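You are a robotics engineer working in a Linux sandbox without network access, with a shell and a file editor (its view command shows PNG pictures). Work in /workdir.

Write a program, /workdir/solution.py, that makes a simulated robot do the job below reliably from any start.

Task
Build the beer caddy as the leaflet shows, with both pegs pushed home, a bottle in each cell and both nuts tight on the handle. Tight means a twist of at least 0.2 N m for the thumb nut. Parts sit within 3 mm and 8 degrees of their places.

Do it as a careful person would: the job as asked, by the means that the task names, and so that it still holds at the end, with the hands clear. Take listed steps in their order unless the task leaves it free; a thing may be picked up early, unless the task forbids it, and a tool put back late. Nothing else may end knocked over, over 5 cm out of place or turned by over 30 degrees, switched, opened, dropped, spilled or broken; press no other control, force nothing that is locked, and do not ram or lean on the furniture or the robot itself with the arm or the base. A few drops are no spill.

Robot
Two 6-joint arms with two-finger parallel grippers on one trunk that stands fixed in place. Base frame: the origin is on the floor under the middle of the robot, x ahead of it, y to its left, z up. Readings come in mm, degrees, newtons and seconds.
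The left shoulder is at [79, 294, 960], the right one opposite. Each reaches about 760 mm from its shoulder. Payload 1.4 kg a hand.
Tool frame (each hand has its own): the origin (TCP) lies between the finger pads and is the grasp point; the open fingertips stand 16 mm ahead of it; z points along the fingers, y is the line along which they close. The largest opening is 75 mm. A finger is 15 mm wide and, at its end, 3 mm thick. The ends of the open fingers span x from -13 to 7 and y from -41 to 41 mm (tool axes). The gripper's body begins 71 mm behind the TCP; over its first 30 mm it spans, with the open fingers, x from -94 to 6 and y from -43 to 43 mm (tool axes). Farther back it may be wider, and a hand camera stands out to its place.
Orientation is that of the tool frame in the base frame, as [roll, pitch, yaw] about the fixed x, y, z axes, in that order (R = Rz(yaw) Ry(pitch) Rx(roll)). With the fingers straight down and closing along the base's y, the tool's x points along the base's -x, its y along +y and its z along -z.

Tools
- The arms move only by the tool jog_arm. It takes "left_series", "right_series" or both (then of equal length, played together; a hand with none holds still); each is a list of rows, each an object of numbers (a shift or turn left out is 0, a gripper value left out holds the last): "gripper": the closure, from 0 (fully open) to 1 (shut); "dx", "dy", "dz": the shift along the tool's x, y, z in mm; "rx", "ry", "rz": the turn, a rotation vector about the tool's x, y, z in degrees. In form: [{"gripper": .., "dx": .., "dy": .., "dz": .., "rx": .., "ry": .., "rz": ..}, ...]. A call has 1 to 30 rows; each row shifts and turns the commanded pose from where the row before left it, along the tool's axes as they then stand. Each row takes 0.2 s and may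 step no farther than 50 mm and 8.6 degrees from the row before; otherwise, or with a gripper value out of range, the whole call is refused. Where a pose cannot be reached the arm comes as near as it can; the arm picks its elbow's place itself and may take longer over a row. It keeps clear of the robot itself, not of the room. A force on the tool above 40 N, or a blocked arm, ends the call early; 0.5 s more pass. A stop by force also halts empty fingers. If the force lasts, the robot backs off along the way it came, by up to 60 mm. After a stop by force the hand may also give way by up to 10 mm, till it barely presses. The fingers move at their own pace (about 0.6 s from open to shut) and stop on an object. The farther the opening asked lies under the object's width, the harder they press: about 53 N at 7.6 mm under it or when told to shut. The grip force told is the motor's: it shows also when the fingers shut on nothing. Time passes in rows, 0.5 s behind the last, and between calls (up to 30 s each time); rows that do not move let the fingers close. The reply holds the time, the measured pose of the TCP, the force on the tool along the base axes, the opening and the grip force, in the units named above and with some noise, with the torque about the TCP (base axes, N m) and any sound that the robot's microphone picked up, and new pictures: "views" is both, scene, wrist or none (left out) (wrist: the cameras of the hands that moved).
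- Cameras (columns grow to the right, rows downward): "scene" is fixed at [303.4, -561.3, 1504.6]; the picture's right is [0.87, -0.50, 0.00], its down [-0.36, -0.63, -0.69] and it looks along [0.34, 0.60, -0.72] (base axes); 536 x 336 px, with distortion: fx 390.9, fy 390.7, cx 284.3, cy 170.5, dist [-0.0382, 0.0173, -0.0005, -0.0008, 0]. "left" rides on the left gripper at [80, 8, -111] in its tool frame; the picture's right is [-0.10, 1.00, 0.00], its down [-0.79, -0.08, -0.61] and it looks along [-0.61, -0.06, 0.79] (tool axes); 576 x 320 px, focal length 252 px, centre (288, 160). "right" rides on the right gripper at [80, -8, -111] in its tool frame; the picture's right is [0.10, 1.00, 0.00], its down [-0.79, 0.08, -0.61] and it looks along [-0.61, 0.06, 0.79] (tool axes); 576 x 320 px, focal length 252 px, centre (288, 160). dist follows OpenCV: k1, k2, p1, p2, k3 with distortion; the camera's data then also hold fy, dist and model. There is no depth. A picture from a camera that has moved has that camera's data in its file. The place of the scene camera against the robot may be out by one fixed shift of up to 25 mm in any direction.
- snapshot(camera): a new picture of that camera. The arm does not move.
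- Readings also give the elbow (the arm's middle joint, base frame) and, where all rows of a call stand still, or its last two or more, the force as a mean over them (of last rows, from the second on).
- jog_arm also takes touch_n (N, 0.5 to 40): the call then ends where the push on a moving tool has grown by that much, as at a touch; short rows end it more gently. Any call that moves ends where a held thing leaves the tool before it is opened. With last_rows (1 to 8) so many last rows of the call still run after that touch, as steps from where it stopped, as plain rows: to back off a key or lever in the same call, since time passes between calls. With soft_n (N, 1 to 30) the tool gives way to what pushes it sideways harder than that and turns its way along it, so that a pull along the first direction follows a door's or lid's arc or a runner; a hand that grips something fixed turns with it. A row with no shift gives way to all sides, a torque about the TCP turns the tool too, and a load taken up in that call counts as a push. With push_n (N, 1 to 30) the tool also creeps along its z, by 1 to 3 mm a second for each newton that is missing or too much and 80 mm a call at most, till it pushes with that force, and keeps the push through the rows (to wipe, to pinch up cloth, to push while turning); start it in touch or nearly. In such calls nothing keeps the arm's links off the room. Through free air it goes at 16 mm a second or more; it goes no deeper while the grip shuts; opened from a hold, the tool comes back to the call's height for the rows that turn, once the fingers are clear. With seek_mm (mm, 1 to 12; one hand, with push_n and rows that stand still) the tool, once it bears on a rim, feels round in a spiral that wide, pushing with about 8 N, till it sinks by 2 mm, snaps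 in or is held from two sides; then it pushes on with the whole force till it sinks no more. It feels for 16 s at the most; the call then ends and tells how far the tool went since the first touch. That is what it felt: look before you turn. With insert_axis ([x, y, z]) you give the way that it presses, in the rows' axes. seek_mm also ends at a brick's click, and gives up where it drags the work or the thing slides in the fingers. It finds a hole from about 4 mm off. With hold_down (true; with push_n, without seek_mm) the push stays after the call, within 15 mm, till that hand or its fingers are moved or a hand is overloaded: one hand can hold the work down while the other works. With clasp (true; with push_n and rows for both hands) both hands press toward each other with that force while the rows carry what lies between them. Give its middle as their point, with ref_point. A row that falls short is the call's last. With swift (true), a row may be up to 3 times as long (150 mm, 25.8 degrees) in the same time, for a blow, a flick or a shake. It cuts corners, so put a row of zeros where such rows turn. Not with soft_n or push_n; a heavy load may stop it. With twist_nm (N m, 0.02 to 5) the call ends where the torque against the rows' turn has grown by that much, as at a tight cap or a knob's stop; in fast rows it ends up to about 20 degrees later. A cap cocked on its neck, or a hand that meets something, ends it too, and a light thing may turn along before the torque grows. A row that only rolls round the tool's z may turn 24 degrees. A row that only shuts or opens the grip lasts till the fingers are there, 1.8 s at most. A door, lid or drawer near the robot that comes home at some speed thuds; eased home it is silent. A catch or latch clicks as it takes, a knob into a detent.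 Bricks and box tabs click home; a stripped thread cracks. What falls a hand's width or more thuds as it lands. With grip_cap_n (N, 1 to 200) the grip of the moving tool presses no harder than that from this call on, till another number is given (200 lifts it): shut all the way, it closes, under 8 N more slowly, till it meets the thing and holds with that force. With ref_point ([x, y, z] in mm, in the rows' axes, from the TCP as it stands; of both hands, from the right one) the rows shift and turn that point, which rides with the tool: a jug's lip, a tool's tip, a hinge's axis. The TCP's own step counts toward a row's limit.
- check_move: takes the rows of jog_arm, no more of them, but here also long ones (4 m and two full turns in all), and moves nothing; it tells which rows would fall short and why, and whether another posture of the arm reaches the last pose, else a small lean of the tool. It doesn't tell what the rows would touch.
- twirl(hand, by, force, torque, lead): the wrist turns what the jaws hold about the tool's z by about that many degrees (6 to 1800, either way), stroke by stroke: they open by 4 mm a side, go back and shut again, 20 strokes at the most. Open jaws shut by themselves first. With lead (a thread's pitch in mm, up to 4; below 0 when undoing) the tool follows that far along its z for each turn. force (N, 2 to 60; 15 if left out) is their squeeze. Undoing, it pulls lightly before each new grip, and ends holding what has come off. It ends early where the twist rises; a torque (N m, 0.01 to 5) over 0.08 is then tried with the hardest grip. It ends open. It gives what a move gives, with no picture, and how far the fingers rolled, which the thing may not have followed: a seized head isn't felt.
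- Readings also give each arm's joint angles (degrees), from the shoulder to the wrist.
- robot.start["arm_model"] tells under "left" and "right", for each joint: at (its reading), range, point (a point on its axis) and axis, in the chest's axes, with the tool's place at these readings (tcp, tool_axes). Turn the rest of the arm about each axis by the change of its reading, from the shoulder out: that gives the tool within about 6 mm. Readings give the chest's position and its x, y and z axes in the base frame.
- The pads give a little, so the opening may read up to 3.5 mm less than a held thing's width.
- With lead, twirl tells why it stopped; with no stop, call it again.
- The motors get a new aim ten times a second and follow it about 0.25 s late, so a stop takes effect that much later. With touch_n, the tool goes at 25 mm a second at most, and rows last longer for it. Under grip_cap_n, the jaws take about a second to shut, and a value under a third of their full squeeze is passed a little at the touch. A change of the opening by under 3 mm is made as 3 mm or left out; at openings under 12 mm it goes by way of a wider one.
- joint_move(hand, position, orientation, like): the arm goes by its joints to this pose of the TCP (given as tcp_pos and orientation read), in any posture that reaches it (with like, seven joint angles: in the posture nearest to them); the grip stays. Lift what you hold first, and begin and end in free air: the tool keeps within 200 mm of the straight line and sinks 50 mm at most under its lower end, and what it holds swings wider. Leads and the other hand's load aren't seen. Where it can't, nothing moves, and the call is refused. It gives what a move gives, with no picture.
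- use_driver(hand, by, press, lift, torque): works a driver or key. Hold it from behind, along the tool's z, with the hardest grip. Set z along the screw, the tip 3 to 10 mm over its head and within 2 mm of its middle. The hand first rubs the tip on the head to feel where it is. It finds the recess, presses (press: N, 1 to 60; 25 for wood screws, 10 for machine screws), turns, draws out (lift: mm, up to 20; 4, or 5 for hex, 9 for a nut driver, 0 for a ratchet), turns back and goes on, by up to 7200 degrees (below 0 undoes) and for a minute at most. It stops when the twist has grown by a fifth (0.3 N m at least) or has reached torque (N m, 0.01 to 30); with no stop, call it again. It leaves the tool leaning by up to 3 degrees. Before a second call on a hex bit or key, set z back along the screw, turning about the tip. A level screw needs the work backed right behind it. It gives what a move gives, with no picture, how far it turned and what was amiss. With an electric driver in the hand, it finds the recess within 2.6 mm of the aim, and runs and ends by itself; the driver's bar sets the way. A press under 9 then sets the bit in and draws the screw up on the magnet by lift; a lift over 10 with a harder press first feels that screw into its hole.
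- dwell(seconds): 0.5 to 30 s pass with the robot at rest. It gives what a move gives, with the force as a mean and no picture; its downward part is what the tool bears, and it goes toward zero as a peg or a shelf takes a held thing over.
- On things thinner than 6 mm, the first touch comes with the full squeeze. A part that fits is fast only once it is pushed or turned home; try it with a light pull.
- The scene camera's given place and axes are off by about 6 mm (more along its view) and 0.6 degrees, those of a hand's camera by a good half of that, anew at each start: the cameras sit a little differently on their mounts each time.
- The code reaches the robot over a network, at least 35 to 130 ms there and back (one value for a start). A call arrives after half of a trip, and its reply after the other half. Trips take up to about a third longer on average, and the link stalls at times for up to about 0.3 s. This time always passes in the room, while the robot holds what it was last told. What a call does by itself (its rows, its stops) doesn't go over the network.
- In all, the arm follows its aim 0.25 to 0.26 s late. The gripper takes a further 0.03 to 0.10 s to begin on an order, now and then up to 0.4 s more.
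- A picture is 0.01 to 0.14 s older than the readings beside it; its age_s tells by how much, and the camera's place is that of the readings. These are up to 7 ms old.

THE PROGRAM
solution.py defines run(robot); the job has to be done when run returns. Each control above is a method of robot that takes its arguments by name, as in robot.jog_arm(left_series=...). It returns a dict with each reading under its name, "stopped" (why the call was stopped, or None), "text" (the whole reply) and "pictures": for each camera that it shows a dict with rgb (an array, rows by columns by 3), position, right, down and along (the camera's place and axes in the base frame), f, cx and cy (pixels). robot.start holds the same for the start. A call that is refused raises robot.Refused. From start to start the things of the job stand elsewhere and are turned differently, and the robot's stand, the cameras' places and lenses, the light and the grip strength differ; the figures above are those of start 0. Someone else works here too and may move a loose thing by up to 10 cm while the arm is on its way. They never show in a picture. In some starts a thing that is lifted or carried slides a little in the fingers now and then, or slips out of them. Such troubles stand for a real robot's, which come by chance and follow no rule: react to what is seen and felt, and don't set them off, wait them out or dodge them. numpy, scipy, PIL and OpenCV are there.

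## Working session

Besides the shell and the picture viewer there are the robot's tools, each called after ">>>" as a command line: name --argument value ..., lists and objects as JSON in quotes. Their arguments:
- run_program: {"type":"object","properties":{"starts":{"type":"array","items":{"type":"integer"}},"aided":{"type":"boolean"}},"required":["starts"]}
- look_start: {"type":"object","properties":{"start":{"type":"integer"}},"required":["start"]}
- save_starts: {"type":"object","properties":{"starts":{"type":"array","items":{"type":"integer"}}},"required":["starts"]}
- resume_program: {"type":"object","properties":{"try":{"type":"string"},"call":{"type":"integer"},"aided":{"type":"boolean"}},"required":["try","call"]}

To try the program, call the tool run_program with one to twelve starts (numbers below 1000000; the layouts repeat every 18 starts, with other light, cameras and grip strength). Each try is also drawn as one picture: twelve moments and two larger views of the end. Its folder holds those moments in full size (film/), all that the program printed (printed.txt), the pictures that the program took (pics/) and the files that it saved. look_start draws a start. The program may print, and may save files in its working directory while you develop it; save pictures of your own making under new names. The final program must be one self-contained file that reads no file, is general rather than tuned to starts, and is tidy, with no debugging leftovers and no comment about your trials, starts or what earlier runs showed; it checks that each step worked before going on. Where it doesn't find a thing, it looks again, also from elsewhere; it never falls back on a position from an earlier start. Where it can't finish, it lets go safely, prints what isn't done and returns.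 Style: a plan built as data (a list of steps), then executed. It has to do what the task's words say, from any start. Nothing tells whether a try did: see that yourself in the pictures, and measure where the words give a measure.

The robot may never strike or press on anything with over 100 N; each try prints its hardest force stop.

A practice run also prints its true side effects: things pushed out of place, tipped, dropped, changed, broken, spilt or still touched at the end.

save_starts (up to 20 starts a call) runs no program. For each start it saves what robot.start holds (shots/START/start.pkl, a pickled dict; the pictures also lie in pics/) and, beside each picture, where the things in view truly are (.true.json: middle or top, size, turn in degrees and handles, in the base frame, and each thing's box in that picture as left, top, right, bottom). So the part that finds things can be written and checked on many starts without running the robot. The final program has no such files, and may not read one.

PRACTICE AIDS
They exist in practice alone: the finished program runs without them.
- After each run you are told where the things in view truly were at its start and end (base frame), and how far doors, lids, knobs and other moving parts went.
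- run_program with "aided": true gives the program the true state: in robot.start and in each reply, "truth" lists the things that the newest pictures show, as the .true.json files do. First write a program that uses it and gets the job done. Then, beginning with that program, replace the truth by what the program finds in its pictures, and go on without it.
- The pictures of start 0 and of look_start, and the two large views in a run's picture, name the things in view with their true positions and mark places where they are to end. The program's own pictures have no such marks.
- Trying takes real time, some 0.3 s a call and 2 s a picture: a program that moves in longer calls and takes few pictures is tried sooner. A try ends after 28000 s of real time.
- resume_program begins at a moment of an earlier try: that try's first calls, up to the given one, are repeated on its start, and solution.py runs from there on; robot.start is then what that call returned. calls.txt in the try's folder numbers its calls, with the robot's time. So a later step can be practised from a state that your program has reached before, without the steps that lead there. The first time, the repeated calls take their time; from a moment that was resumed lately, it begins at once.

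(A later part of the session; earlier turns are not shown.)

```bash
cd /workdir && cat src/p8_handling.py src/p9_bench.py
```

```text
# ---------------------------------------------------------------- how each part is held and where it goes

def pinch(x, y, tip_z, yaw, pitch):
    """The tool's pose that has the pads' ends at (x, y) and the lowest fingertip at tip_z."""
    turn = pointing(yaw, pitch)
    place = np.array([x, y, 0.0]) - 9 * turn[:, 2]
    place[2] = tip_z - (FINGER_TIP @ turn.T)[:, 2].min()
    return frame(place, turn)


def peg_pinch(yaw, pitch):
    """One finger on the end of the peg's head, the other on its shoulder, just over the shaft."""
    return backed(frame((-19, 0, 0), pointing(yaw, pitch)), 20.5)


# width: between the fingers; play: how much wider they open; rise: the lift that frees the part;
# turns: the turns about z that leave it the same; grips: (cost, the tool's pose in the part's frame);
# spares: more grips, which serve only to move it about on the bench.
Handling = namedtuple("Handling", "width play rise turns grips spares", defaults=[[]])
ROUND = tuple(range(0, 360, 15))
HANDLING = {
    "floor": Handling(19.6, 8, 0, (0, 180), [
        (pitch / 100, pinch(82.2, 0, 10, yaw, pitch)) for yaw in (90, 270) for pitch in (10, 25, 38, 48)]),
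    "end board": Handling(12, 18, 45, (0,), [
        (pitch / 100, pinch(0, 0, 172, yaw, pitch)) for yaw in (90, 270) for pitch in (25, 35, 45, 55, 70, 85)]),
    "peg": Handling(22, 14, 35, (0,), [
        (0, pinch(-24, 0, -6, yaw, pitch)) for yaw, pitch in ((0, 39), (0, 42), (180, -30), (180, -33), (180, -36))], [
        *((abs(pitch - 32) / 60, peg_pinch(yaw, pitch)) for yaw in (90, 270) for pitch in (10, 20, 30, 40)),
        *((pitch / 100 + (x > 0), pinch(x, 0, -6, yaw, pitch))
          for x in (-19, 14) for yaw in (0, 180) for pitch in (10, 28, 43))]),
    "slat": Handling(8, 16, 40, (0, 180), [
        (abs(pitch - 15) / 60, pinch(-x, 0, 57, 0, pitch)) for pitch, x in ((0, 44), (10, 28), (20, 12), (27, 0))]),
    "notched divider": Handling(6, 16, 40, (0, 180), [
        (pitch / 60, pinch(x, 0, 57, 0, pitch)) for pitch in (0, 10, 20, 30) for x in (-20, 20)]),
    "forked divider": Handling(6, 16, 40, (0, 180), [
        (pitch / 60, pinch(-x, 0, 51, 0, pitch)) for pitch, x in ((0, 44), (10, 28), (20, 12))]),
    "bottle": Handling(30, 20, 35, ROUND, [
        (abs(pitch - 45) / 100, pinch(0, 0, 150, 0, pitch)) for pitch in (30, 45, 60, 72)], [
        (1.0, pinch(0, 0, 150, 0, 86))]),
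    "handle": Handling(26, 18, 35, (0, 180), [
        (pitch / 100, pinch(0, 0, 3, 0, pitch)) for pitch in (5, 15, 25, 35, 43)], [
        (0.6 + pitch / 100, pinch(x, 0, 3, 0, pitch)) for x in (-50, 50) for pitch in (10, 28, 43)]),
    "nut": Handling(25, 18, 35, ROUND, [
        (pitch / 60, pinch(-1, 0, 3.5, 0, pitch)) for pitch in (5, 15, 25, 35, 43)]),
}

# A place on the caddy: the part's pose in the floor's frame, the way in which it goes in, how far
# from its place it first meets the caddy, how far from its place it is let go, the hands for it,
# and the seat of the part that has to stand true for it.
Seat = namedtuple("Seat", "kind pose way entry release hands through", defaults=[HANDS, None])
BOARD_SEATS = [Seat("end board", flat(66 * end, 0, 4, 90 + 90 * end), -UP, 20, 0) for end in (-1, 1)]
PEG_SEAT = Seat("peg", flat(-84, 0, 14), np.array([1, 0, 0]), 38, 0, ["right"], BOARD_SEATS[0])
FAR_PEG_SEAT = Seat("peg", flat(84, 0, 14, 180), np.array([-1, 0, 0]), 38, 0, [])
SLAT_SEATS = [Seat("slat", flat(0, 64.6 * side, 24), -UP, 84, 0) for side in (-1, 1)]
NOTCHED_SEAT = Seat("notched divider", flat(0, 0, 16, 90), -UP, 80, 0)
FORKED_SEAT = Seat("forked divider", flat(0, 0, 24), -UP, 64, 48, through=NOTCHED_SEAT)
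BOTTLE_SEATS = [Seat("bottle", flat(31.5 * end, 31.8 * side, 24), -UP, 72, 0) for side in (-1, 1) for end in (-1, 1)]
HANDLE_SEAT = Seat("handle", flat(0, 0, 209), -UP, 32, 0)
NUT_SEATS = [Seat("nut", flat(66 * end, 0, 225), -UP, 16, 8) for end in (-1, 1)]
BULK = [*BOARD_SEATS, PEG_SEAT, FAR_PEG_SEAT, *SLAT_SEATS, *BOTTLE_SEATS, HANDLE_SEAT]

# One way to do half of a move: the tool's poses, and the part's pose with the turn that was chosen.
Half = namedtuple("Half", "cost blockers pose tools")
Move = namedtuple("Move", "cost hand thing grip take give")


def holds(kind, opening):
    """Whether fingers that have shut to this opening have such a part between them."""
    width = HANDLING[kind].width
    narrowest = 8 if kind == "peg" else width  # a peg may be held by its shaft
    return min(0.72 * narrowest, narrowest - 4) < opening < width + 2


def short_of(seat, mm):
    """The part's pose, in the floor's frame, while it has still so far to go."""
    return shifted(seat.pose, -mm * seat.way)


def is_started(seat, pose):
    """Whether a part at this pose in the floor's frame has entered its seat, if only part of the way."""
    togo = (seat.pose - pose)[:3, 3] @ seat.way
    return togo < seat.entry - 4 and norm((short_of(seat, togo) - pose)[:3, 3]) < 5


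def best_half(room, poses, tools_for, margin=None):
    """The cheapest of some like poses of a part; tools_for gives the tool's poses for one of them."""
    def spare(pose):
        return min(joint_room(room.world.joints_to(room.hand, tool)) for tool in tools_for(pose))

    def twist(pose):
        joints = room.world.joints_to(room.hand, tools_for(pose)[0])
        return (abs(joints[5]) + abs(joints[4] - 90)) / 300

    best = Half(np.inf, [], None, None)
    for pose in sorted((pose for pose in poses if spare(pose) >= (margin or room.world.margin) - 1.5), key=twist):
        if twist(pose) + 0.45 < best.cost:
            cost, blockers = room.judge(tools_for(pose), margin)
            best = min(best, Half(cost + twist(pose), blockers, pose, tools_for(pose)), key=lambda half: half.cost)
    return best


def alike(kind, pose):
    return [pose @ flat(0, 0, 0, turn) for turn in HANDLING[kind].turns]


def on_bench(room, kind, pose, grip):
    """The best way to take a part from this pose with this grip, or to set it down there."""
    rise = HANDLING[kind].rise
    return best_half(room, alike(kind, pose), lambda at: [backed(at @ grip), at @ grip, raised(at @ grip, rise)])


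def on_caddy(room, floor, seat, grip, margin=None):
    """The best way to lead a part to its seat with this grip."""
    def tools_for(pose):
        tools = [floor @ shifted(pose, -mm * seat.way) @ grip
                 for mm in (seat.entry + 20, (seat.entry + seat.release) / 2, seat.release)]
        return tools + [backed(tools[-1], 25)]

    return best_half(room, alike(seat.kind, seat.pose), tools_for, margin)


def gripper_room(world, hand, kind, **room):
    handling = HANDLING[kind]
    return Room(world, hand, handling.width + handling.play, loaded=False, others=(), **room)


def stock(world, kind):
    """The parts of a kind that are not yet on the caddy."""
    return [thing for thing in world.all(kind) if thing.seat is None]


def moves_to(world, seat, floor_pose, things, **room):
    """The ways to take one of these things to a seat, cheapest first; for None, only the way in counts."""
    moves = []
    for hand in seat.hands:
        space = gripper_room(world, hand, seat.kind, **room)
        for cost, grip in HANDLING[seat.kind].grips:
            give = on_caddy(space, floor_pose, seat, grip)
            for thing in things if give.cost < np.inf else ():
                space.overlook(thing)
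                take = Half(0, [], None, []) if thing is None else on_bench(space, seat.kind, world.pose(thing), grip)
                space.overlook(None)
                blockers = [blocker for blocker in give.blockers if blocker is not thing]
                total = cost + take.cost + give.cost - 3 * (len(give.blockers) - len(blockers))
                moves.append(Move(total, hand, thing, grip, take, give._replace(blockers=blockers)))
    return sorted((move for move in moves if move.cost < np.inf), key=lambda move: move.cost)


def rehearse(world, floor, site, seats):
    """Seat by seat, the moves that there would be if the caddy stood at a site with nothing loose about."""
    caddy = members(world, floor)
    built = [(thing.shape, site @ inv(world.pose(floor)) @ world.pose(thing)) for thing in caddy if thing.kind != "peg"]
    gone = caddy + [thing for thing in world.things if is_loose(thing)]
    for seat in seats:
        racked = [thing for thing in stock(world, seat.kind) if thing not in gone]
        moves = moves_to(world, seat, site, racked or [None], ignore=gone, extra=built)
        yield moves
        gone = gone + [move.thing for move in moves[:1]]
        if seat.kind != "peg":
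            built = built + [(SHAPES[seat.kind], site @ seat.pose)]


def arm_space(world, hand, kind, tools):
    """The bodies of an arm that handles a kind of part at these poses of the tool."""
    opening = HANDLING[kind].width + HANDLING[kind].play
    return [body for tool in tools for body in world.arm_bodies(hand, world.joints_to(hand, tool), opening)]


def sites_for(world, floor, seats):
    """Places for the caddy, best first, from which most of the next seats can be served."""
    caddy, now, found = members(world, floor), world.pose(floor), []
    others = [thing for thing in world.things if thing not in caddy]
    solids, loose = Solids([(thing.shape, world.pose(thing)) for thing in others]), list(map(is_loose, others))
    nearest, rack = max(world.bench[0, 3] + WORKTOP[0, 0] + 85, 350), world.bench[1, 3]

    def judge(site, bonus=0.0):
        close = solids.gaps(apply(site, skin(floor.shape, 11.0))) < 14
        if not (close & ~np.array(loose)).any():
            costs = [moves[0].cost for moves in itertools.takewhile(len, rehearse(world, floor, site, seats))]
            cost = sum(costs) + 4 * (len(seats) - len(costs)) + 3 * (len(costs) < len(seats)) + 0.3 * close.sum()
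            if costs:
                found.append((cost + norm(site[:3, 3] - now[:3, 3]) / 300 - bonus, site))

    def site_at(x, y, yaw):
        return flat(max(x, nearest), min(y, rack - 212), BENCH_Z, yaw)

    judge(now, 0.3 * len(seats))
    for turn in range(150):
        if turn < 24 or len(found) < 4:
            judge(site_at(*[nearest + 15, rack - 240, 122] + (1 + turn / 40) * world.random.uniform(-1, 1, 3) * [40, 50, 20]))
    for _ in range(24 * bool(found)):
        best = sorted(found, key=lambda entry: entry[0])[world.random.integers(min(2, len(found)))][1]
        judge(site_at(*[*best[:2, 3], yaw_of(best)] + world.random.normal(size=3) * [12, 12, 5]))
    return [site for _, site in sorted(found, key=lambda entry: entry[0])]


def slides_between(world, floor, start, site):
    """The ways to slide the caddy from one site to another, held by a board or by the wall beyond an empty mortise.

    A board rocks its peg loose when it is dragged, so the far one is spared unless other tries have failed."""
    built = {thing: inv(world.pose(floor)) @ world.pose(thing) for thing in members(world, floor)}
    spared = world.margin > 2 and any(thing.kind == "peg" for thing in built)
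    boards, moves = [thing for thing in built if thing.kind == "end board" and not (spared and built[thing][0, 3] > 0)], []
    others = [thing for thing in world.things if thing not in built]
    solids = Solids([(thing.shape, world.pose(thing)) for thing in others])
    points = np.vstack(skins([(thing.shape, pose) for thing, pose in built.items()]))
    shift, turn = site[:3, 3] - start[:3, 3], wrap(yaw_of(site) - yaw_of(start))
    turns = [turn + more for more in ((0,) if boards else (-180, 0, 180)) if abs(turn + more) < 130]
    for turn, lead in itertools.product(turns, (1.0, 2.0, 0.5)):
        path = [frame(start[:3, 3] + share ** (1 / lead) * shift, rot("z", share * turn) @ start[:3, :3])
                for share in np.linspace(0, 1, 9)]
        gaps = np.array([solids.gaps(apply(pose, points)) for pose in path])
        swept = [thing for thing, gap in zip(others, gaps.T) if gap[1:].min() < min(12, gap[0] - 1)]
        if not all(map(is_loose, swept)):
            continue
        for hand, thing in itertools.product(HANDS, boards or [floor]):
            room = gripper_room(world, hand, thing.kind, ignore=list(built))
            rest = [(part.shape, start @ pose) for part, pose in built.items() if part is not thing]
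            alone = gripper_room(world, hand, thing.kind, ignore=world.things, extra=rest)
            for (cost, grip), held in itertools.product(HANDLING[thing.kind].grips, alike(thing.kind, built[thing])):
                tools = [pose @ held @ grip for pose in path]
                tools = [backed(tools[0])] + tools + [backed(tools[-1])]
                reach, blockers = room.judge(tools)
                rolls = [world.joints_to(hand, tool)[5] for tool in tools]
                if reach < np.inf and alone.judge(tools[:2])[0] < np.inf and np.abs(np.diff(rolls)).max() < 60:
                    blockers = blockers + [blocker for blocker in swept if blocker not in blockers]
                    cost += reach + 3 * len(swept) + abs(turn) / 200 + 0.1 * (lead != 1)
                    take = Half(0, blockers, start @ held, tools)
                    moves.append(Move(cost, hand, thing, grip, take, Half(0, [], path, tools)))
    return sorted(moves, key=lambda move: move.cost)


def route_to(world, floor, sites):
    """The stops by which the caddy can be slid to one of some sites: that site, and one before it if need be."""
    now, random, routes = world.pose(floor), world.random, []
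    for site in sites[:16]:
        if np.allclose(site, now):
            return []
        if slides_between(world, floor, now, site):
            return [site]
    for turn in range(200 * bool(sites)):
        site = sites[random.integers(min(len(sites), 1 + turn // 20))]
        angle = wrap(yaw_of(site) - yaw_of(now))
        angle -= 360 * np.sign(angle) * (abs(angle) > 110 and turn % 2)
        place = (now[:2, 3] + site[:2, 3]) / 2 + random.normal(size=2) * min(20 + turn / 2, 60) - (0, 20)
        stop = flat(max(place[0], site[0, 3]), place[1], BENCH_Z, yaw_of(now) + random.uniform(0.35, 0.65) * angle)
        first = slides_between(world, floor, now, stop)
        second = first and slides_between(world, floor, stop, site)
        if second:
            routes.append((first[0].cost + second[0].cost, [stop, site]))
        if len(routes) >= 6:
            break
    return min(routes, key=lambda route: route[0])[1] if routes else None


def takes_of(room, thing, pose):
    """The first halves of all moves by which a hand can take a thing from a pose on the bench."""
    handling = HANDLING[thing.kind]
    return [Move(cost + take.cost, room.hand, thing, grip, take, None) for cost, grip in handling.grips + handling.spares
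            for take in [on_bench(room, thing.kind, pose, grip)] if take.cost < np.inf]


def room_beside(world, hand, thing, site):
    """The room for taking a thing once the finished caddy stands at a site."""
    caddy = [(SHAPES[seat.kind], site @ seat.pose) for seat in BULK] + [(SHAPES["floor"], site)]
    return gripper_room(world, hand, thing.kind, ignore=[thing, *members(world, world.all("floor")[0])], extra=caddy)
< truncated lines 269-343 >
....uses = None, [], {}
        views = {hand: View(robot.start["pictures"][hand]) for hand in HANDS}
        for hand in HANDS:
            self.look(hand, view=views[hand])
        find_missing(self.world, "left", views["left"])

    @property
    def floor(self):
        return self.world.all("floor")[0]

    def check_grip(self, hand):
        """Tells whether a hand has lost what it held; over its rack or seat, a part mostly falls back into that."""
        world, thing = self.world, self.world.held(hand)
        if thing is None or holds(thing.kind, world.opening[hand]):
            return False
        parent, pose, seat = thing.berth
        if parent and norm((world.pose(parent) @ pose - world.pose(thing))[:2, 3]) < 20:
            world.put(thing, parent, pose, spread(1, z=1, tilt=0.7, yaw=0.7))
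            thing.seat = seat
        else:
            self.lose(thing)
        self.release(hand, thing.kind)
        return True

    def look(self, hand, watched=(), view=None):
        world = self.world
        if any([self.check_grip(holder) for holder in HANDS]):
            raise Changed("a part has slipped out of the fingers")
        scores = absorb(world, hand, view or self.arms.picture(hand), watched)
        if watched and any(floor.misses >= 4 for floor in world.all("floor")):
            raise Changed("the caddy is not where it was")
        if world.bench is not None:
            camera, points = world.pose(world.camera[hand]), apply(world.bench, GRID)
            nearness = np.minimum(300 / np.linalg.norm(points - camera[:3, 3], axis=1), 1) ** 2
            self.unseen *= 1 - 0.8 * nearness * Outlook(world, hand).shown(camera, points)
        return scores

    def go_to_any(self, hand, choices):
        """Goes to the first of some sets of joint angles to which there is a way; tells whether there was one."""
        for joints in choices[:16:5]:
            with contextlib.suppress(NoWay):
                self.arms.travel(hand, joints)
                return True
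        return False

    def view_from(self, hand, choices, watched=()):
        return self.look(hand, watched) if self.go_to_any(hand, choices) else {}

    def face(self, thing, eye=None):
        """Takes a hand to where it sees a thing well, by default the nearest free one; gives that hand."""
        world, point = self.world, apply(self.world.pose(thing), thing.shape.corners.mean(0))
        eye = eye or min(HANDS, key=lambda hand: (bool(world.held(hand)), norm(point - arm_base(hand))))
        self.go_to_any(eye, Outlook(world, eye).on_pair(thing, [self.floor], point, np.array([1, 1, 1, 0.3, 0.3, 0])))
        return eye

    def rest(self, hand):
        pose = frame((265, 320 * side_of(hand), 1050), pointing(-25 * side_of(hand), 18))
        joints = self.world.joints_to(hand, pose)
        if norm(joints - self.world.joints[hand]) > 8 and not self.world.held(hand):
            self.arms.travel(hand, joints)
            self.look(hand)

    def make_room(self, hand):
        """Takes the other arm out of the way; if this one hems it in, this one goes first."""
        try:
            self.rest(other(hand))
        except NoWay:
            self.arms.withdraw(hand)
            self.rest(hand)
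            self.rest(other(hand))

    def reach(self, hand, tools, opening=None):
        """Takes the tool to the first of some poses, with the other arm clear of them all."""
        world = self.world
        joints = [world.joints_to(hand, tool) for tool in tools]
        space = Room(world, hand, opening)
        passed = [*np.linspace(world.joints[hand], joints[0], 8), *joints]
        if min(space.gaps(angles)[space.other_arm].min() for angles in passed) < 30:
            self.make_room(hand)
        try:
            self.arms.travel(hand, joints[0], opening)
        except NoWay:
            self.make_room(hand)
            self.arms.travel(hand, joints[0], opening)

    def search(self, kinds):
        """Takes one more look for things of these kinds, at what has been seen least."""
        world = self.world
        points, known = apply(AHEAD if world.bench is None else world.bench, GRID), len(world.things)
        wanted = self.unseen * np.where(GRID[:, 2] > 100, "bottle" in kinds, kinds != ["bottle"])
        free = [hand for hand in HANDS if not world.held(hand)]
        weights = {hand: wanted * soft(side_of(hand) * points[:, 1] + 60, 50) for hand in free}
        hand = max(free, key=lambda hand: weights[hand].sum() * world.random.uniform(0.6, 1))
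        self.unseen **= 0.75
        self.view_from(hand, Outlook(world, hand).on_points(points, weights[hand] ** 2))
        self.vain_looks = (self.vain_looks + 1) * (len(world.things) <= known)

    def find(self, kind):
        """Looks about while parts are missing, longest for those that are needed now, and checks each new find."""
        world = self.world
        while True:
            kinds = [sought.members[-1][0] for sought in missing(world)]
            needed = {"end board", "floor", "bottle"} & set(kinds) or kind in kinds and not stock(world, kind)
            if kinds and self.vain_looks < (25 if needed else 10):
                self.search(kinds)
            elif needed:
                self.vain_looks = 0
                raise Trouble("not found: " + ", ".join(kinds))
            elif doubtful(world):
                thing = doubtful(world)[0]
                with contextlib.suppress(Changed):
                    self.confirm(self.face(thing), thing)
                thing.found_from = None
            else:
                return

    def lose(self, thing):
        """Gives up a thing's place; it will be looked for, first round where it was."""
        away = np.linalg.norm(apply(self.world.bench, GRID)[:, :2] - self.world.pose(thing)[:2, 3], axis=1)
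        self.unseen, self.vain_looks = np.maximum(self.unseen, 0.15 + np.exp(-(away / 120) ** 2)), 0
        if thing in self.world.things:
            self.world.things.remove(thing)

    def confirm(self, hand, thing):
        """Looks at a thing that is about to be taken, allowing that it may have been moved."""
        world, view = self.world, self.arms.picture(hand)
        loose = thing.parent is None
        for width in (1, 7):
            if loose:
                world.loosen(thing, ON_BENCH * [width, width, 1, 1, 1, 1.5 * width])
            agreement, outline = self.look(hand, [thing], view).get(thing, (1, 0))
            if thing not in world.things:
                break
            if agreement > min(0.44 if loose else 0.2, (outline - 5) / 25) or thing.seat:
                return
        self.lose(thing)
        self.look(hand, view=view)
        raise Changed(f"the {thing.kind} is not where it was")

    def grasp(self, move):
        """Shuts the fingers on the thing of a move."""
        world, arms, hand, thing = self.world, self.arms, move.hand, move.thing
        handling = HANDLING[thing.kind]
        turn = inv(world.pose(thing)) @ min(alike(thing.kind, world.pose(thing)),
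                                            key=lambda pose: norm(difference(pose, move.take.pose)[1]))
        self.reach(hand, move.take.tools, handling.width + handling.play)
        for mm in (20, 0):
            self.confirm(hand, thing)
            tool = world.pose(thing) @ turn @ move.grip
            shift, twist = difference(move.take.tools[1], tool)
            if norm(shift) > 9 or norm(twist) > 9:
                raise Changed(f"the {thing.kind} has been moved")
            arms.line(hand, *([backed(tool, 42)] * (mm > 0)), backed(tool, mm), mm=8 if mm else 4, free=mm > 0)
        arms.settle(hand, tool, 2.0, 2)
        width = arms.grip(hand, 0)
        if not holds(thing.kind, width):
            arms.grip(hand, handling.width + handling.play)
            arms.line(hand, backed(arms.tool(hand), 45))
            raise Changed(f"the fingers shut to {width:.1f} mm instead of holding the {thing.kind}")
        return turn

    def take(self, move):
        """Takes a thing and lifts it free; one that has entered its seat stays in it."""
        world, arms, hand, thing = self.world, self.arms, move.hand, move.thing
        turn = self.grasp(move)
        seat, thing.berth = thing.seat, (thing.parent, thing.pose, thing.seat)
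        started = seat and is_started(seat, thing.pose)
        shift, twist = difference(frame(), inv(arms.tool(hand)) @ world.pose(thing) @ turn @ move.grip)
        pose = frame(shift * [1, 0, 1], from_rotvec(twist * [0, 1, 0])) @ inv(move.grip)
        world.put(thing, world.tool[hand], pose, EXACT)
        world.loosen(thing, GRIPPED, arms.tool(hand))
        thing.seat = None
        if not started:
            way = -(seat.entry + 10) * world.pose(self.floor)[:3, :3] @ seat.way if seat else HANDLING[thing.kind].rise * UP
            arms.line(hand, shifted(arms.tool(hand), way), mm=6, free=False)
        self.look(hand)

    def release(self, hand, kind):
        """Takes the strain off an arm and opens its fingers."""
        self.arms.follow(hand, [self.world.joints[hand]], free=False)
        self.arms.grip(hand, HANDLING[kind].width + HANDLING[kind].play)

    def let_go(self, hand, kind):
        self.release(hand, kind)
        self.arms.withdraw(hand)

    def set_down(self, move):
        world, arms, hand, thing = self.world, self.arms, move.hand, move.thing
        spot = move.give.pose
        self.reach(hand, [raised(spot, HANDLING[thing.kind].rise) @ inv(thing.pose), *move.give.tools])
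        world.loosen(thing, SLID, arms.tool(hand))
        self.look(hand)
        arms.line(hand, raised(spot, 8) @ inv(thing.pose), mm=8)
        arms.line(hand, raised(spot, -1.5) @ inv(thing.pose), mm=3, free=False)
        there = world.pose(thing)
        world.put(thing, None, flat(*there[:2, 3], spot[2, 3], yaw_of(there)), ON_BENCH * [3, 3, 1, 1, 1, 4])
        self.let_go(hand, thing.kind)
        self.look(hand, [thing])

    def park(self, thing, taboo=(), uses=None, depth=0):
        """Moves a thing out of the way, or to where one of the given moves can take it."""
        later, needed = uses or self.uses.get(thing.kind, []), uses is not None
        move = (parking_for(self.world, thing, self.reserved + list(taboo), later, needed, self.site)
                or parking_for(self.world, thing, taboo, later, needed, self.site))
        if move is None:
            if thing.parent is None:
                self.confirm(self.face(thing), thing)
                self.give_way(thing)
            raise NoWay(f"there is no place to which the {thing.kind} can be moved")
        if move.take and move.take.blockers and depth < 3:
            bodies = arm_space(self.world, move.hand, thing.kind, move.take.tools)
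            return self.park(move.take.blockers[0], list(taboo) + bodies, depth=depth + 1)
        if move.take:
            self.take(move)
        self.set_down(move)

    def give_way(self, thing):
        """Slides the caddy off a thing that it hems in, once no nearer approach has helped."""
        world, now = self.world, self.world.pose(self.floor)
        if world.margin > 1 or within_grasp(world, thing):
            return
        for site in (shifted(now, mm * rot("z", angle)[:, 0]) for mm in (50, 90) for angle in (0, 45, -45, 90, -90)):
            moves = slides_between(world, self.floor, now, site) if within_grasp(world, thing, site) else []
            if moves and not moves[0].take.blockers:
                return self.slide(moves[0])

    def reserve(self, site, seats):
        """Notes the space that the caddy and the hands will need, and the grips that suit its seats."""
        self.site, self.reserved, self.uses = site, [(SHAPES["turning space"], site)], {}
        for seat, moves in zip(seats, rehearse(self.world, self.floor, site, seats)):
            for move in moves[:1]:
                self.reserved += arm_space(self.world, move.hand, seat.kind, move.give.tools[::2] + move.take.tools[:2])
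            self.uses[seat.kind] = sorted(self.uses.get(seat.kind, []) + moves[:4], key=lambda move: move.cost)

    def rename_ends(self):
        """Turns the floor's frame end for end; nothing moves."""
        world, floor = self.world, self.floor
        parts = members(world, floor)[1:]
        for part in parts:
            world.attach(part, None)
        floor.pose = floor.pose @ flat(0, 0, 0, 180)
        for part in parts:
            world.attach(part, floor)

    def slide(self, move):
        """Slides the caddy along the path of a move."""
        world, arms, hand, floor = self.world, self.arms, move.hand, self.floor
        self.grasp(move)
        in_hand, path = inv(arms.tool(hand)) @ world.pose(floor), move.give.pose
        try:
            arms.drag(hand, [pose @ inv(path[0]) @ world.pose(floor) for pose in path[1:]], in_hand)
        finally:
            there = arms.tool(hand) @ in_hand
            flip = 180 * (move.thing is floor and yaw_of(there) < 0)
            world.put(floor, None, flat(*there[:2, 3], BENCH_Z, yaw_of(there) + flip), ON_BENCH * [4, 4, 1, 1, 1, 3])
            self.let_go(hand, move.thing.kind)
        self.look(hand)

    def slide_to(self, site):
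        """Slides the caddy to a site; what lies in its path, or would be hemmed in by it, is moved first."""
        world = self.world
        for _ in range(12):
            self.find("floor")
            moves = slides_between(world, self.floor, world.pose(self.floor), site)
            if not moves:
                break
            near = [thing for thing in filter(is_loose, world.things) if norm(thing.pose[:2, 3] - site[:2, 3]) < 220]
            blockers = moves[0].take.blockers or [
                thing for thing in near if not within_grasp(world, thing, site) and within_grasp(world, thing)]
            if not blockers:
                return self.slide(moves[0])
            taboo = arm_space(self.world, moves[0].hand, moves[0].thing.kind, moves[0].take.tools[::2])
            self.park(blockers[0], taboo + [(SHAPES["turning space"], pose) for pose in moves[0].give.pose])
        raise Changed("the caddy's path is not free")

    def move_caddy(self, seats, later=()):
        """Brings the caddy to where the arms can serve the next seats; tells whether it had to be moved."""
        self.find("floor")
        route = route_to(self.world, self.floor, sites_for(self.world, self.floor, seats))
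        if route is None:
            raise NoWay("there is no place for the caddy that the arms can reach")
        self.reserve(route[-1] if route else self.world.pose(self.floor), list(seats) + list(later))
        for site in route:
            self.slide_to(site)
            shift, turn = difference(site, self.world.pose(self.floor))
            if norm(shift) > 30 or norm(turn) > 15:
                raise Changed("the caddy has not followed the hand")
        return bool(route)
```

```bash
cd /workdir && cat mock.py m4.py; cat src/p7_motion.py
```

```text
from tr import *
import core,sys,time
core.find_missing=lambda *a:None; core.log=lambda *a:None
def make(s,cls=None,verbose=False):
    cls=cls or Bench
    class R: start=pickle.load(open(f'/workdir/shots/{s}/start.pkl','rb'))
    class B(cls):
        rows=0; ev=[]
        def look(self,hand,watched=(),view=None): self.rows+=2; return {}
        def confirm(self,hand,thing): pass
        def sits(self,*a): return True
        def turn_nut(self,*a): return [1.0]
        def line_up(self,seats): self.width=HANDLING[seats[0].kind].width; m=super().line_up(seats); self.ev.append("%s%d"%(seats[0].kind,round(np.degrees(np.arccos(-m[0].grip[2,2]))))); return m
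        def slide(self,move):
            super().slide(move); F=self.world.pose(self.floor); self.ev.append('@%.0f,%.0f,%.0f'%(*F[:2,3],yaw_of(F)))
        def watch(self,hand,thing,way):
            self.doubt_of=lambda t,p,n=[1]:(n.pop() if n else 0,np.ones(6)); return super().watch(hand,thing,way)
        def grasp(self,move):
            self.width=HANDLING[move.thing.kind].width; self.ev.append(move.hand[0]+':'+move.thing.kind.split()[0]); return super().grasp(move)
    b=B(R); w=b.world; A=b.arms; b.ev=[]; tr=truth(s)
    w.bench=[T for n,T in tr if n=='slat rack'][0]
    stand=[T for n,T in tr if n=='divider stand'][0]
    for S,P in((SOUGHT[0],w.bench),(SOUGHT[2],stand)):
        r=w.add(S.members[0][0],P,EXACT)
        for k,*p in S.members[1:]: w.add(k,flat(*p),EXACT,r)
    rnd=np.random.default_rng(s)
    for n,T in tr:
        if n in('floor','bottle','handle','peg','nut'): w.add(n,T@flat(0,0,0,180*(n=='peg')*rnd.integers(2)),EXACT)
    while missing(w):
        k=missing(w)[0].members[0][0]; P=w.bench@flat(*rnd.uniform([-60,-580],[330,-150]),0)
        if Solids([(t.shape,w.pose(t)) for t in w.things]).gaps(apply(P,skin(SHAPES[k],11.))).min()>35: w.add(k,P,EXACT)
    def steer(hand,way,pushes=None): return list(way),np.zeros(6)
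    def send(aims,opening=None,**o):
        for h,a in aims.items():
            b.rows+=len(A.commands(h,a))+2; A.aim[h]=a[-1]
            if min(map(joint_room,a))<-3: b.ev.append('LIMIT%.0f'%min(map(joint_room,a)))
            w.joints[h]=a[-1]
            if opening is not None:
                w.opening[h]=opening or getattr(b,'width',0)
                for f,way in zip(w.fingers[h],(1,-1)): f.pose=frame((0,way*w.opening[h]/2,0))
    A.force=lambda h:0; A.steer=steer; A.send=send; A.picture=lambda h:None
    return b
def top(b,title=''):
    w=b.world; im=np.full((480,400,3),255,np.uint8); P=lambda p:np.c_[(p[:,0]-100)*.5,(500-p[:,1])*.5].astype(np.int32)
    for sh,T,c in [(sh,T,(225,225,255)) for sh,T in b.reserved]+[(t.shape,w.pose(t),(0,0,0)) for t in w.things]:
        cv2.polylines(im,[cv2.convexHull(P(apply(T,sh.corners)))],True,c)
    cv2.putText(im,title,(5,20),0,0.7,(0,0,0),2); cv2.rectangle(im,(0,0),(399,479),(0,0,0),1)
    return im
from mock import *
import traceback
def dump(o,f):
    class P(pickle.Pickler):
        def persistent_id(s,x):
            if isinstance(x,Shape): return ('S',[k for k,v in SHAPES.items() if v is x][0])
            if isinstance(x,type) and getattr(core,x.__name__,None) is x and x.__module__=='core': return ('C',x.__name__)
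    with open(f,'wb') as h: P(h).dump(o)
if __name__=='__main__':
  for s in eval(sys.argv[1]):
    b=make(s,Builder); t=time.time(); out=''
    try:
        for i,st in enumerate(PLAN[:int(sys.argv[2])]):
            for k in range(3):
                try: st.action(b,seats_from(i)); break
                except Changed as e: b.ev.append('(%s)'%e)
            b.ev.append('[%d]'%i)
    except (Trouble,Changed) as e:
        tb=e.__traceback__; fr=[]; loc={}
        while tb: fr.append(tb.tb_frame.f_code.co_name); loc.update({k:v for k,v in tb.tb_frame.f_locals.items() if k in('start','goal','hand','opening','tools')}); tb=tb.tb_next
        out='FAIL %s %s'%(e,'>'.join(fr[1:])); dump((b.world,loc,b.reserved),f'mk/{s}.pkl')
    print(s,'%.0fs cpu, %.0fs sim'%(time.time()-t,b.rows*.2),re.sub(r'\[\d+\] ','',' '.join(b.ev)).replace('bottle','b').replace('handle','h'),out,flush=True)


# ---------------------------------------------------------------- moving the arms

STIFFNESS = np.array([1.4, 1.4, 1.4, 0.175, 0.175, 0.175])  # N m for each degree that a joint trails its aim
FRICTION = np.array([0.27, 0.15, 0.1, 0.52, 0.44, 0.41])  # degrees by which it trails when it bears nothing
BEARING = np.array([0.0, 0.077, 0.06, 0.2, 0.05, 0.02])  # further degrees for each N m that it bears
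SAG = np.array([0, -0.2, 0, 0, 0, 0])  # degrees by which a joint's aim is off at rest, until that is learnt
WEIGHTS = {"bottle": 3.9, "end board": 1.4, "nut": 0.5, "slat": 0.4, "handle": 0.4,
           "notched divider": 0.3, "forked divider": 0.3, "peg": 0.05}  # N


def torques(places, axes, point, force):
    return np.cross(axes, point - places) @ force / 1000


def own_weight(tool, places, axes):
    """The torques with which the joints hold up the arm itself."""
    links = [((places[1] + places[2]) / 2, 12.8, 2), ((places[2] + places[3]) / 2, 9.8, 3),
             (places[4], 5.9, 4), (apply(tool, [-30, 0, -110]), 8.8, 6)]
    return sum(torques(places, axes, point, weight * UP) * (np.arange(6) < joints) for point, weight, joints in links)


def eased(count):
    shares = np.arange(1, count + 1) / count
    return shares ** 2 * (3 - 2 * shares)


def stretch(start, end, mm, degrees=3.0):
    """Poses from one to another, no farther apart than so many mm and degrees."""
    shift, turn = difference(start, end)
    count = int(max(norm(shift) / mm, norm(turn) / degrees)) + 1
    return [between(start, end, share) for share in np.arange(1, count + 1) / count]


def row(before, after):
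    step = inv(before) @ after
    return dict(zip(("dx", "dy", "dz", "rx", "ry", "rz"), map(float, (*step[:3, 3], *to_rotvec(step[:3, :3])))))


class Arms:
    """Turns wanted poses into rows for the robot, and keeps the world up with the readings."""

    def __init__(self, robot):
        self.robot, self.world, self.reply = robot, World(), robot.start
        self.world.read(robot.start)
        self.aim = dict(self.world.joints)
        self.sag = dict.fromkeys(HANDS, SAG)

    def tool(self, hand):
        return self.world.pose(self.world.tool[hand])

    def force(self, hand):
        return np.array(self.reply[hand + "_ft_force"])

    def commands(self, hand, aims):
        """The commanded poses from now on through these aims; a step too long for one row is split."""
        poses = [tool_at(hand, self.aim[hand])]
        for joints in aims:
            poses += stretch(poses[-1], tool_at(hand, joints), 49.5, 8.5)
        return poses

    def send(self, aims, opening=None, **options):
        """Plays each hand's list of aims, and keeps track of where the commands have got to."""
        series = {hand: self.commands(hand, joints) for hand, joints in aims.items()}
        count = max(map(len, series.values()))
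        extra = {} if opening is None else {"gripper": float(np.clip(1 - opening / 75, 0, 1))}
        for first in range(0, count - 1, 30):
            part = {hand: (poses + poses[-1:] * count)[first:min(first + 31, count)] for hand, poses in series.items()}
            self.reply = self.robot.jog_arm(
                **{hand + "_series": [row(*step) | extra for step in zip(poses, poses[1:])] for hand, poses in part.items()},
                **options)
            self.world.read(self.reply)
            self.aim |= {hand: joints_for(hand, poses[-1]) for hand, poses in part.items()}
            short = re.search(r"\(row \d+: ([^;]*); short by", self.reply["text"])
            if (reason := self.reply["stopped"]) or short:
                self.restate_aims(part)
                raise Stopped(reason.split(";")[0]) if reason else NoWay(short[1])
            if any("leant" in key for key in self.reply):
                raise Stopped("an arm leant on something")

    def restate_aims(self, stopped):
        """Commands the aims outright, since a stop has replaced them by poses that are not known closely."""
        for hand in stopped:
            self.sag[hand] = SAG
            self.aim[hand] = self.steer(hand, [self.world.joints[hand]])[0][-1]
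        for hand in HANDS:
            pose = tool_at(hand, self.aim[hand])
            orientation = Rotation.from_matrix(pose[:3, :3]).as_euler("xyz", degrees=True)
            with contextlib.suppress(self.robot.Refused):
                self.reply = self.robot.joint_move(hand=hand, position=pose[:3, 3].tolist(), orientation=orientation.tolist(),
                                                   like=list(self.reply[hand + "_joint angles"]))
        self.world.read(self.reply)

    def steer(self, hand, way, pushes=None):
        """Aims that make the joints pass through the angles of a way in spite of load and friction.

        pushes: for each of them, a point in the tool's frame and the force (N) to be exerted there.
        Also gives the way in which each joint went last."""
        aims, now, ways, held = [], self.world.joints[hand], np.zeros(6), self.world.held(hand)
        for number, joints in enumerate(way):
            moving = np.abs(joints - now) > 0.05
            ways, now = np.where(moving, np.sign(joints - now), ways), np.where(moving, joints, now)
            tool, places, axes = chain(hand, joints)
            loads = [] if pushes is None else [pushes[number]]
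            if held and self.world.opening[hand] > 2:
                loads.append((apply(held.pose, held.shape.corners.mean(0) * [1, 1, 0.8]), WEIGHTS[held.kind] * UP))
            load = sum(torques(places, axes, apply(tool, point), force) for point, force in loads)
            friction = FRICTION + BEARING * np.abs(own_weight(tool, places, axes) + load)
            aims.append(joints + self.sag[hand] + load / STIFFNESS + ways * friction)
        # An arm that rests far from its aim counts as blocked, so friction is left to bear part of a heavy load.
        eases = [joints + self.sag[hand] + load / STIFFNESS - share * np.sign(load) * friction for share in (0.3, 0.55, 0.8)]
        near = [aim for aim in aims[-1:] + eases if norm(difference(tool, tool_at(hand, aim))[0]) < 42] + eases[-1:]
        aims += near[:near[0] is not aims[-1]]
        return aims, ways

    def follow(self, hand, way, opening=None, free=True):
        """Leads the joints along a way; in free air, this also tells how they sag."""
        aims, ways = self.steer(hand, list(way) + [way[-1]])
        self.send({hand: aims}, opening)
        if free and way[-1][2] > 42:
            self.sag[hand] = self.sag[hand] + 0.3 * np.abs(ways) * np.clip(way[-1] - self.world.joints[hand], -0.6, 0.6)

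    def line(self, hand, *tools, mm=10.0, opening=None, free=True):
        """Moves the tool in straight lines through these poses, by so many mm a row."""
        corners = (self.tool(hand),) + tools
        poses = [pose for start, end in zip(corners, tools) for pose in stretch(start, end, mm, 0.3 * mm)]
        self.follow(hand, [self.world.joints_to(hand, pose) for pose in poses], opening, free)

    def settle(self, hand, tool, within=1.2, tries=3):
        """Nudges the tool until it is so near to a pose."""
        for _ in range(tries):
            shift, turn = difference(self.tool(hand), tool)
            if norm(shift) < within and norm(turn) < 0.6 * within:
                return
            self.line(hand, tool, mm=3)

    def drag(self, hand, poses, in_hand):
        """Slides what the hand grips through some poses; friction makes it lag, so the hand goes on by that much."""
        aim = poses[-1]
        self.line(hand, *(pose @ inv(in_hand) for pose in poses), mm=9, free=False)
        for _ in range(2):
            lag = difference(self.tool(hand) @ in_hand, poses[-1])[0] * [1, 1, 0]
            aim = shifted(aim, np.clip(lag, -10, 10))
            if norm(lag) > 4 and joint_room(self.world.joints_to(hand, aim @ inv(in_hand))) > 0:
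                self.line(hand, aim @ inv(in_hand), mm=4, free=False)

    def travel(self, hand, joints, opening=None):
        """Goes to these joint angles by a free way."""
        widest = max(self.world.opening[hand], opening or 0)
        corners = Room(self.world, hand, widest).way(self.world.joints[hand], joints)
        speed, way = 0.6 if self.world.held(hand) else 0.9, []
        for start, end in zip(corners, corners[1:]):
            poses = [tool_at(hand, angles) for angles in np.linspace(start, end, 9)]
            steps = [difference(a, b) for a, b in zip(poses, poses[1:])]
            rows = 8 * max(max(norm(shift) / 49, norm(turn) / 8.4) for shift, turn in steps) / speed
            way += list(start + np.outer(eased(int(1.4 * rows) + 2), end - start))
        self.follow(hand, way, opening)

    def withdraw(self, hand):
        """Draws the hand straight out from among the things."""
        way = Room(self.world, hand).way_out(self.world.joints[hand])
        if way:
            self.follow(hand, way, free=False)

    def grip(self, hand, opening, **options):
        """Opens or shuts the fingers where the hand stands; gives the opening that they have reached."""
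        self.send({hand: [self.aim[hand]] * 2}, opening, **options)
        return self.world.opening[hand]

    def picture(self, hand):
        return View(self.robot.snapshot(camera=hand)["pictures"][hand])
```

```bash
cd /workdir && sed -n 265,330p src/p8_handling.py; sed -n 1,18p src/p9_bench.py; grep -n "def peg_push" -A14 src_036/p8_handling.py; grep -n "SHUT_TIP\|PUSHES" src_036/*.py; sed -n 1,75p src_036/pb_finishing.py
```

```text
def room_beside(world, hand, thing, site):
    """The room for taking a thing once the finished caddy stands at a site."""
    caddy = [(SHAPES[seat.kind], site @ seat.pose) for seat in BULK] + [(SHAPES["floor"], site)]
    return gripper_room(world, hand, thing.kind, ignore=[thing, *members(world, world.all("floor")[0])], extra=caddy)


def within_grasp(world, thing, site=None):
    """Whether a hand can take a thing, as things stand or with the finished caddy at a site."""
    return any(takes_of(gripper_room(world, hand, thing.kind, ignore=[thing]) if site is None
                        else room_beside(world, hand, thing, site), thing, world.pose(thing)) for hand in HANDS)


def parking_for(world, thing, taboo, uses, needed, site):
    """A move that sets a thing down clear of the taboo bodies, where one of its later moves can take it.

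    uses are those moves; needed tells that the thing is moved for their sake alone, if only to where their
    hand can fetch it; the caddy will stand at site. Of a thing in a hand, only the second half counts."""
    kind, pose, random = thing.kind, world.pose(thing), world.random
    rooms = {hand: gripper_room(world, hand, kind, ignore=[thing]) for hand in HANDS}
    afterwards = {hand: room_beside(world, hand, thing, site) for hand in HANDS} if not needed else rooms
    takes = [Move(0, hand, thing, inv(thing.pose), None, None) for hand in HANDS if world.held(hand) is thing]
    takes = takes or [move for hand in HANDS for move in takes_of(rooms[hand], thing, pose)]
    takes.sort(key=lambda move: move.cost)
    strangers = [hand for hand in HANDS if any(use.hand == hand for use in uses) and all(move.hand != hand for move in takes)]
    things, taboo = Solids(rooms["left"].bodies[:-1]), Solids(list(taboo) + [(TRUNK, frame())])
    points, (low, high) = skin(thing.shape, 11.0), WORKTOP + [(25, 0), (0, 0)]
    best, tried = Move(np.inf, *[None] * 5), 0
    for turn in range(4000 * bool(takes)):
        spot = world.bench @ flat(*random.uniform(low, high), -points[:, 2].min(), random.uniform(0, 360))
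        placed = apply(spot, points)
        if (apply(inv(world.bench), placed)[:, 0].min() < low[0] or things.gaps(placed).min() < 32 - turn / 250
                or taboo.gaps(placed).min() < 18):
            continue
        gives = [move._replace(cost=move.cost + give.cost + norm(spot[:3, 3] - pose[:3, 3]) / 1000, give=give)
                 for move in takes[:8] if move.cost + 0.9 < best.cost
                 for give in [on_bench(rooms[move.hand], kind, spot, move.grip)] if not give.blockers]
        move = min(gives, key=lambda move: move.cost, default=best)
        if move.cost + 0.45 < best.cost:
            later = [use.cost - uses[0].cost + on_bench(afterwards[use.hand], kind, spot, use.grip).cost for use in uses[:6]]
            later += [3.5 + relay.cost for hand in strangers for relay in takes_of(afterwards[hand], thing, spot)]
            best = min(best, move._replace(cost=move.cost + min(later + [np.inf if needed else 5.0])),
                       key=lambda move: move.cost)
        tried += 1
        if tried > 80 and best.cost < np.inf or tried > 600:
            break
    return best if best.cost < np.inf else None


def stroke_round(world, nut):
    """The hand, the grip and the tool's turns, in clockwise order, of the best stroke that turns a nut."""
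    place, found = world.pose(nut)[:3, 3], []
    for hand in HANDS:
        room = gripper_room(world, hand, "nut", ignore=[nut] + world.all("handle"))
        for cost, grip in HANDLING["nut"].grips:
            turns, costs = [], []
            for turn in range(180, -181, -10):
                tool = flat(*place, turn) @ grip
                costs = costs[-13:] + [room.judge([raised(tool, -7), backed(tool, 25)], 6.0)[0]]
                turns = turns[-13:] + [turn] if costs[-1] < np.inf else []
                if len(turns) > 4:
                    found.append((cost + np.mean(costs[-len(turns):]) + 40 / len(turns), hand, grip, turns))
    return min(found, key=lambda entry: entry[0])[1:] if found else None


# ---------------------------------------------------------------- work on the bench

GRIPPED = np.array([1.2, 0.25, 1.2, 0.4, 1.2, 0.4])  # doubt about a part in the fingers, along the tool's axes
# Points over the worktop that a search has to see: just above it, and as high as a bottle's cap.
GRID = np.mgrid[WORKTOP[0, 0] + 15:WORKTOP[1, 0]:28, WORKTOP[0, 1]:WORKTOP[1, 1]:28, 12:166:150].reshape(3, -1).T


class Bench:
    """Finds, takes, moves and sets down things."""

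    def __init__(self, robot):
        self.arms = Arms(robot)
        self.world = self.arms.world
        self.unseen, self.vain_looks = np.ones(len(GRID)), 0
        self.site, self.reserved, self.uses = None, [], {}
        views = {hand: View(robot.start["pictures"][hand]) for hand in HANDS}
18:def peg_push(dip, swing, roll):
19-    """The foremost spot of the shut fingertips on the end of the peg's head."""
20-    turn = rot("x", swing) @ pointing(0, 90 - dip) @ rot("z", roll)
21-    ahead = SHUT_TIP @ turn[0]
22-    return frame((-30, 0, 0) - turn @ SHUT_TIP[ahead > ahead.max() - 0.8].mean(0), turn)
23-
24-
25-# width: between the fingers; play: how much wider they open; rise: the lift that frees the part;
26-# turns: the turns about z that leave it the same; grips: (cost, the tool's pose in the part's frame);
27-# spares: more grips, which serve only to move it about on the bench.
28-Handling = namedtuple("Handling", "width play rise turns grips spares", defaults=[[]])
29-ROUND = tuple(range(0, 360, 15))
30-SHUT_TIP = np.vstack([FINGER_TIP[:4], FINGER_TIP[:4] * [1, -1, 1]])
31-HANDLING = {
32-    "floor": Handling(19.6, 8, 0, (0, 180), [
src_036/p8_handling.py:21:    ahead = SHUT_TIP @ turn[0]
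src_036/p8_handling.py:22:    return frame((-30, 0, 0) - turn @ SHUT_TIP[ahead > ahead.max() - 0.8].mean(0), turn)
src_036/p8_handling.py:30:SHUT_TIP = np.vstack([FINGER_TIP[:4], FINGER_TIP[:4] * [1, -1, 1]])
src_036/p8_handling.py:67:PUSHES = [Seat("push", flat(84 * end, 0, 14, 90 + 90 * end), np.array([-end, 0, 0]), 14, 0, [hand])
src_036/p8_handling.py:75:BULK = [*BOARD_SEATS, *PUSHES, *SLAT_SEATS, *BOTTLE_SEATS, HANDLE_SEAT]
src_036/pb_finishing.py:101:        for seat in PUSHES[::-1]:
src_036/pb_finishing.py:105:        moves = self.line_up(PUSHES)
src_036/pb_finishing.py:106:        self.bear_on(PUSHES, moves, [4, 6, 8, 10, 10, 10, 10, 7, 4, 2, 2])
src_036/pb_finishing.py:107:        self.back_off(PUSHES, moves, 1.8)
src_036/pc_plan.py:13:    Step("press both pegs home", Builder.press_home, PUSHES),


# ---------------------------------------------------------------- pressing parts home and tightening the nuts

TIGHT = 0.2  # N m; a nut counts as tight once the twists read on it exceed this by as much again in all


class Builder(Fitter):
    """Adds the steps that need force."""

    def line_up(self, seats):
        """Brings a hand before the head of each seat's peg; gives their moves."""
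        world, arms, pegs = self.world, self.arms, [self.occupant(seat._replace(kind="peg")) for seat in seats]
        handling = HANDLING[seats[0].kind]
        for _ in range(8):
            moves = [move for seat in seats for move in moves_to(world, seat, world.pose(self.floor), [None], ignore=pegs)[:1]]
            blocked = [move for move in moves if move.give.blockers]
            if len(moves) < len(seats):
                self.move_caddy(seats)
            elif blocked:
                self.park(blocked[0].give.blockers[0], arm_space(self.world, blocked[0].hand, seats[0].kind, blocked[0].give.tools))
            else:
                break
        else:
            raise NoWay("the hands have no room to push")

        def tool(seat, move, togo):
            return world.pose(self.floor) @ short_of(seat, togo) @ move.grip

        opening = handling.width + handling.play
        for seat, move in zip(seats, moves):
            if move is moves[0]:
                self.reach(move.hand, [tool(seat, move, togo) for togo in (seat.entry + 22, 0)], opening)
            else:
                arms.travel(move.hand, world.joints_to(move.hand, tool(seat, move, seat.entry + 22)), opening)
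            for _ in range(2):
                self.look(move.hand)
                arms.settle(move.hand, tool(seat, move, seat.entry + 18), 1.5, 2)
        return [move._replace(thing=peg) for move, peg in zip(moves, pegs)]

    def bear_on(self, seats, moves, last):
        """Pushes pegs in gently until nothing gives, then with a last series of forces (N)."""
        world, arms, floor = self.world, self.arms, self.world.pose(self.floor)
        hands, homes = [move.hand for move in moves], [floor @ seat.pose @ move.grip for seat, move in zip(seats, moves)]
        spots = [apply(inv(move.grip), (-30, 0, 0)) for move in moves]
        ways, trims = np.array([floor[:3, :3] @ seat.way for seat in seats]), np.zeros((len(seats), 3))

        def errors():
            return np.array([apply(home, spot) - apply(arms.tool(hand), spot) for hand, home, spot in zip(hands, homes, spots)])

        def togo():
            return (errors() * ways).sum(1)

        def press(forces):
            trims[:] = np.clip(trims + 0.4 * (errors() - togo()[:, None] * ways), -5, 5)
            goals = [shifted(home, shift) for home, shift in zip(homes, trims - (togo()[:, None] - 3) * ways)]
            arms.send({hand: arms.steer(hand, [world.joints_to(hand, goal)] * len(forces),
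                                        [(spot, force * way) for force in forces])[0]
                       for hand, goal, spot, way in zip(hands, goals, spots, ways)})

        for force in (1, 2, 3):
            before = np.inf
            while before - 1.5 > togo().mean() > -4 * len(seats):
                before = togo().mean()
                press([force] * 3)
                log('      push',force,togo(),*map(arms.force,hands))
        press(last)
        log('      push',togo(),*map(arms.force,hands))
        for seat, move in zip(seats, moves):
            world.put(move.thing, self.floor, short_of(seat, 0.5), spread(1))
        arms.send({hand: list(np.linspace(arms.aim[hand], world.joints[hand], 4)) for hand in hands})
        self.touched(2.0)

    def back_off(self, seats, moves, within):
        """Takes the hands away from the pegs and makes sure that these are so near to home."""
```

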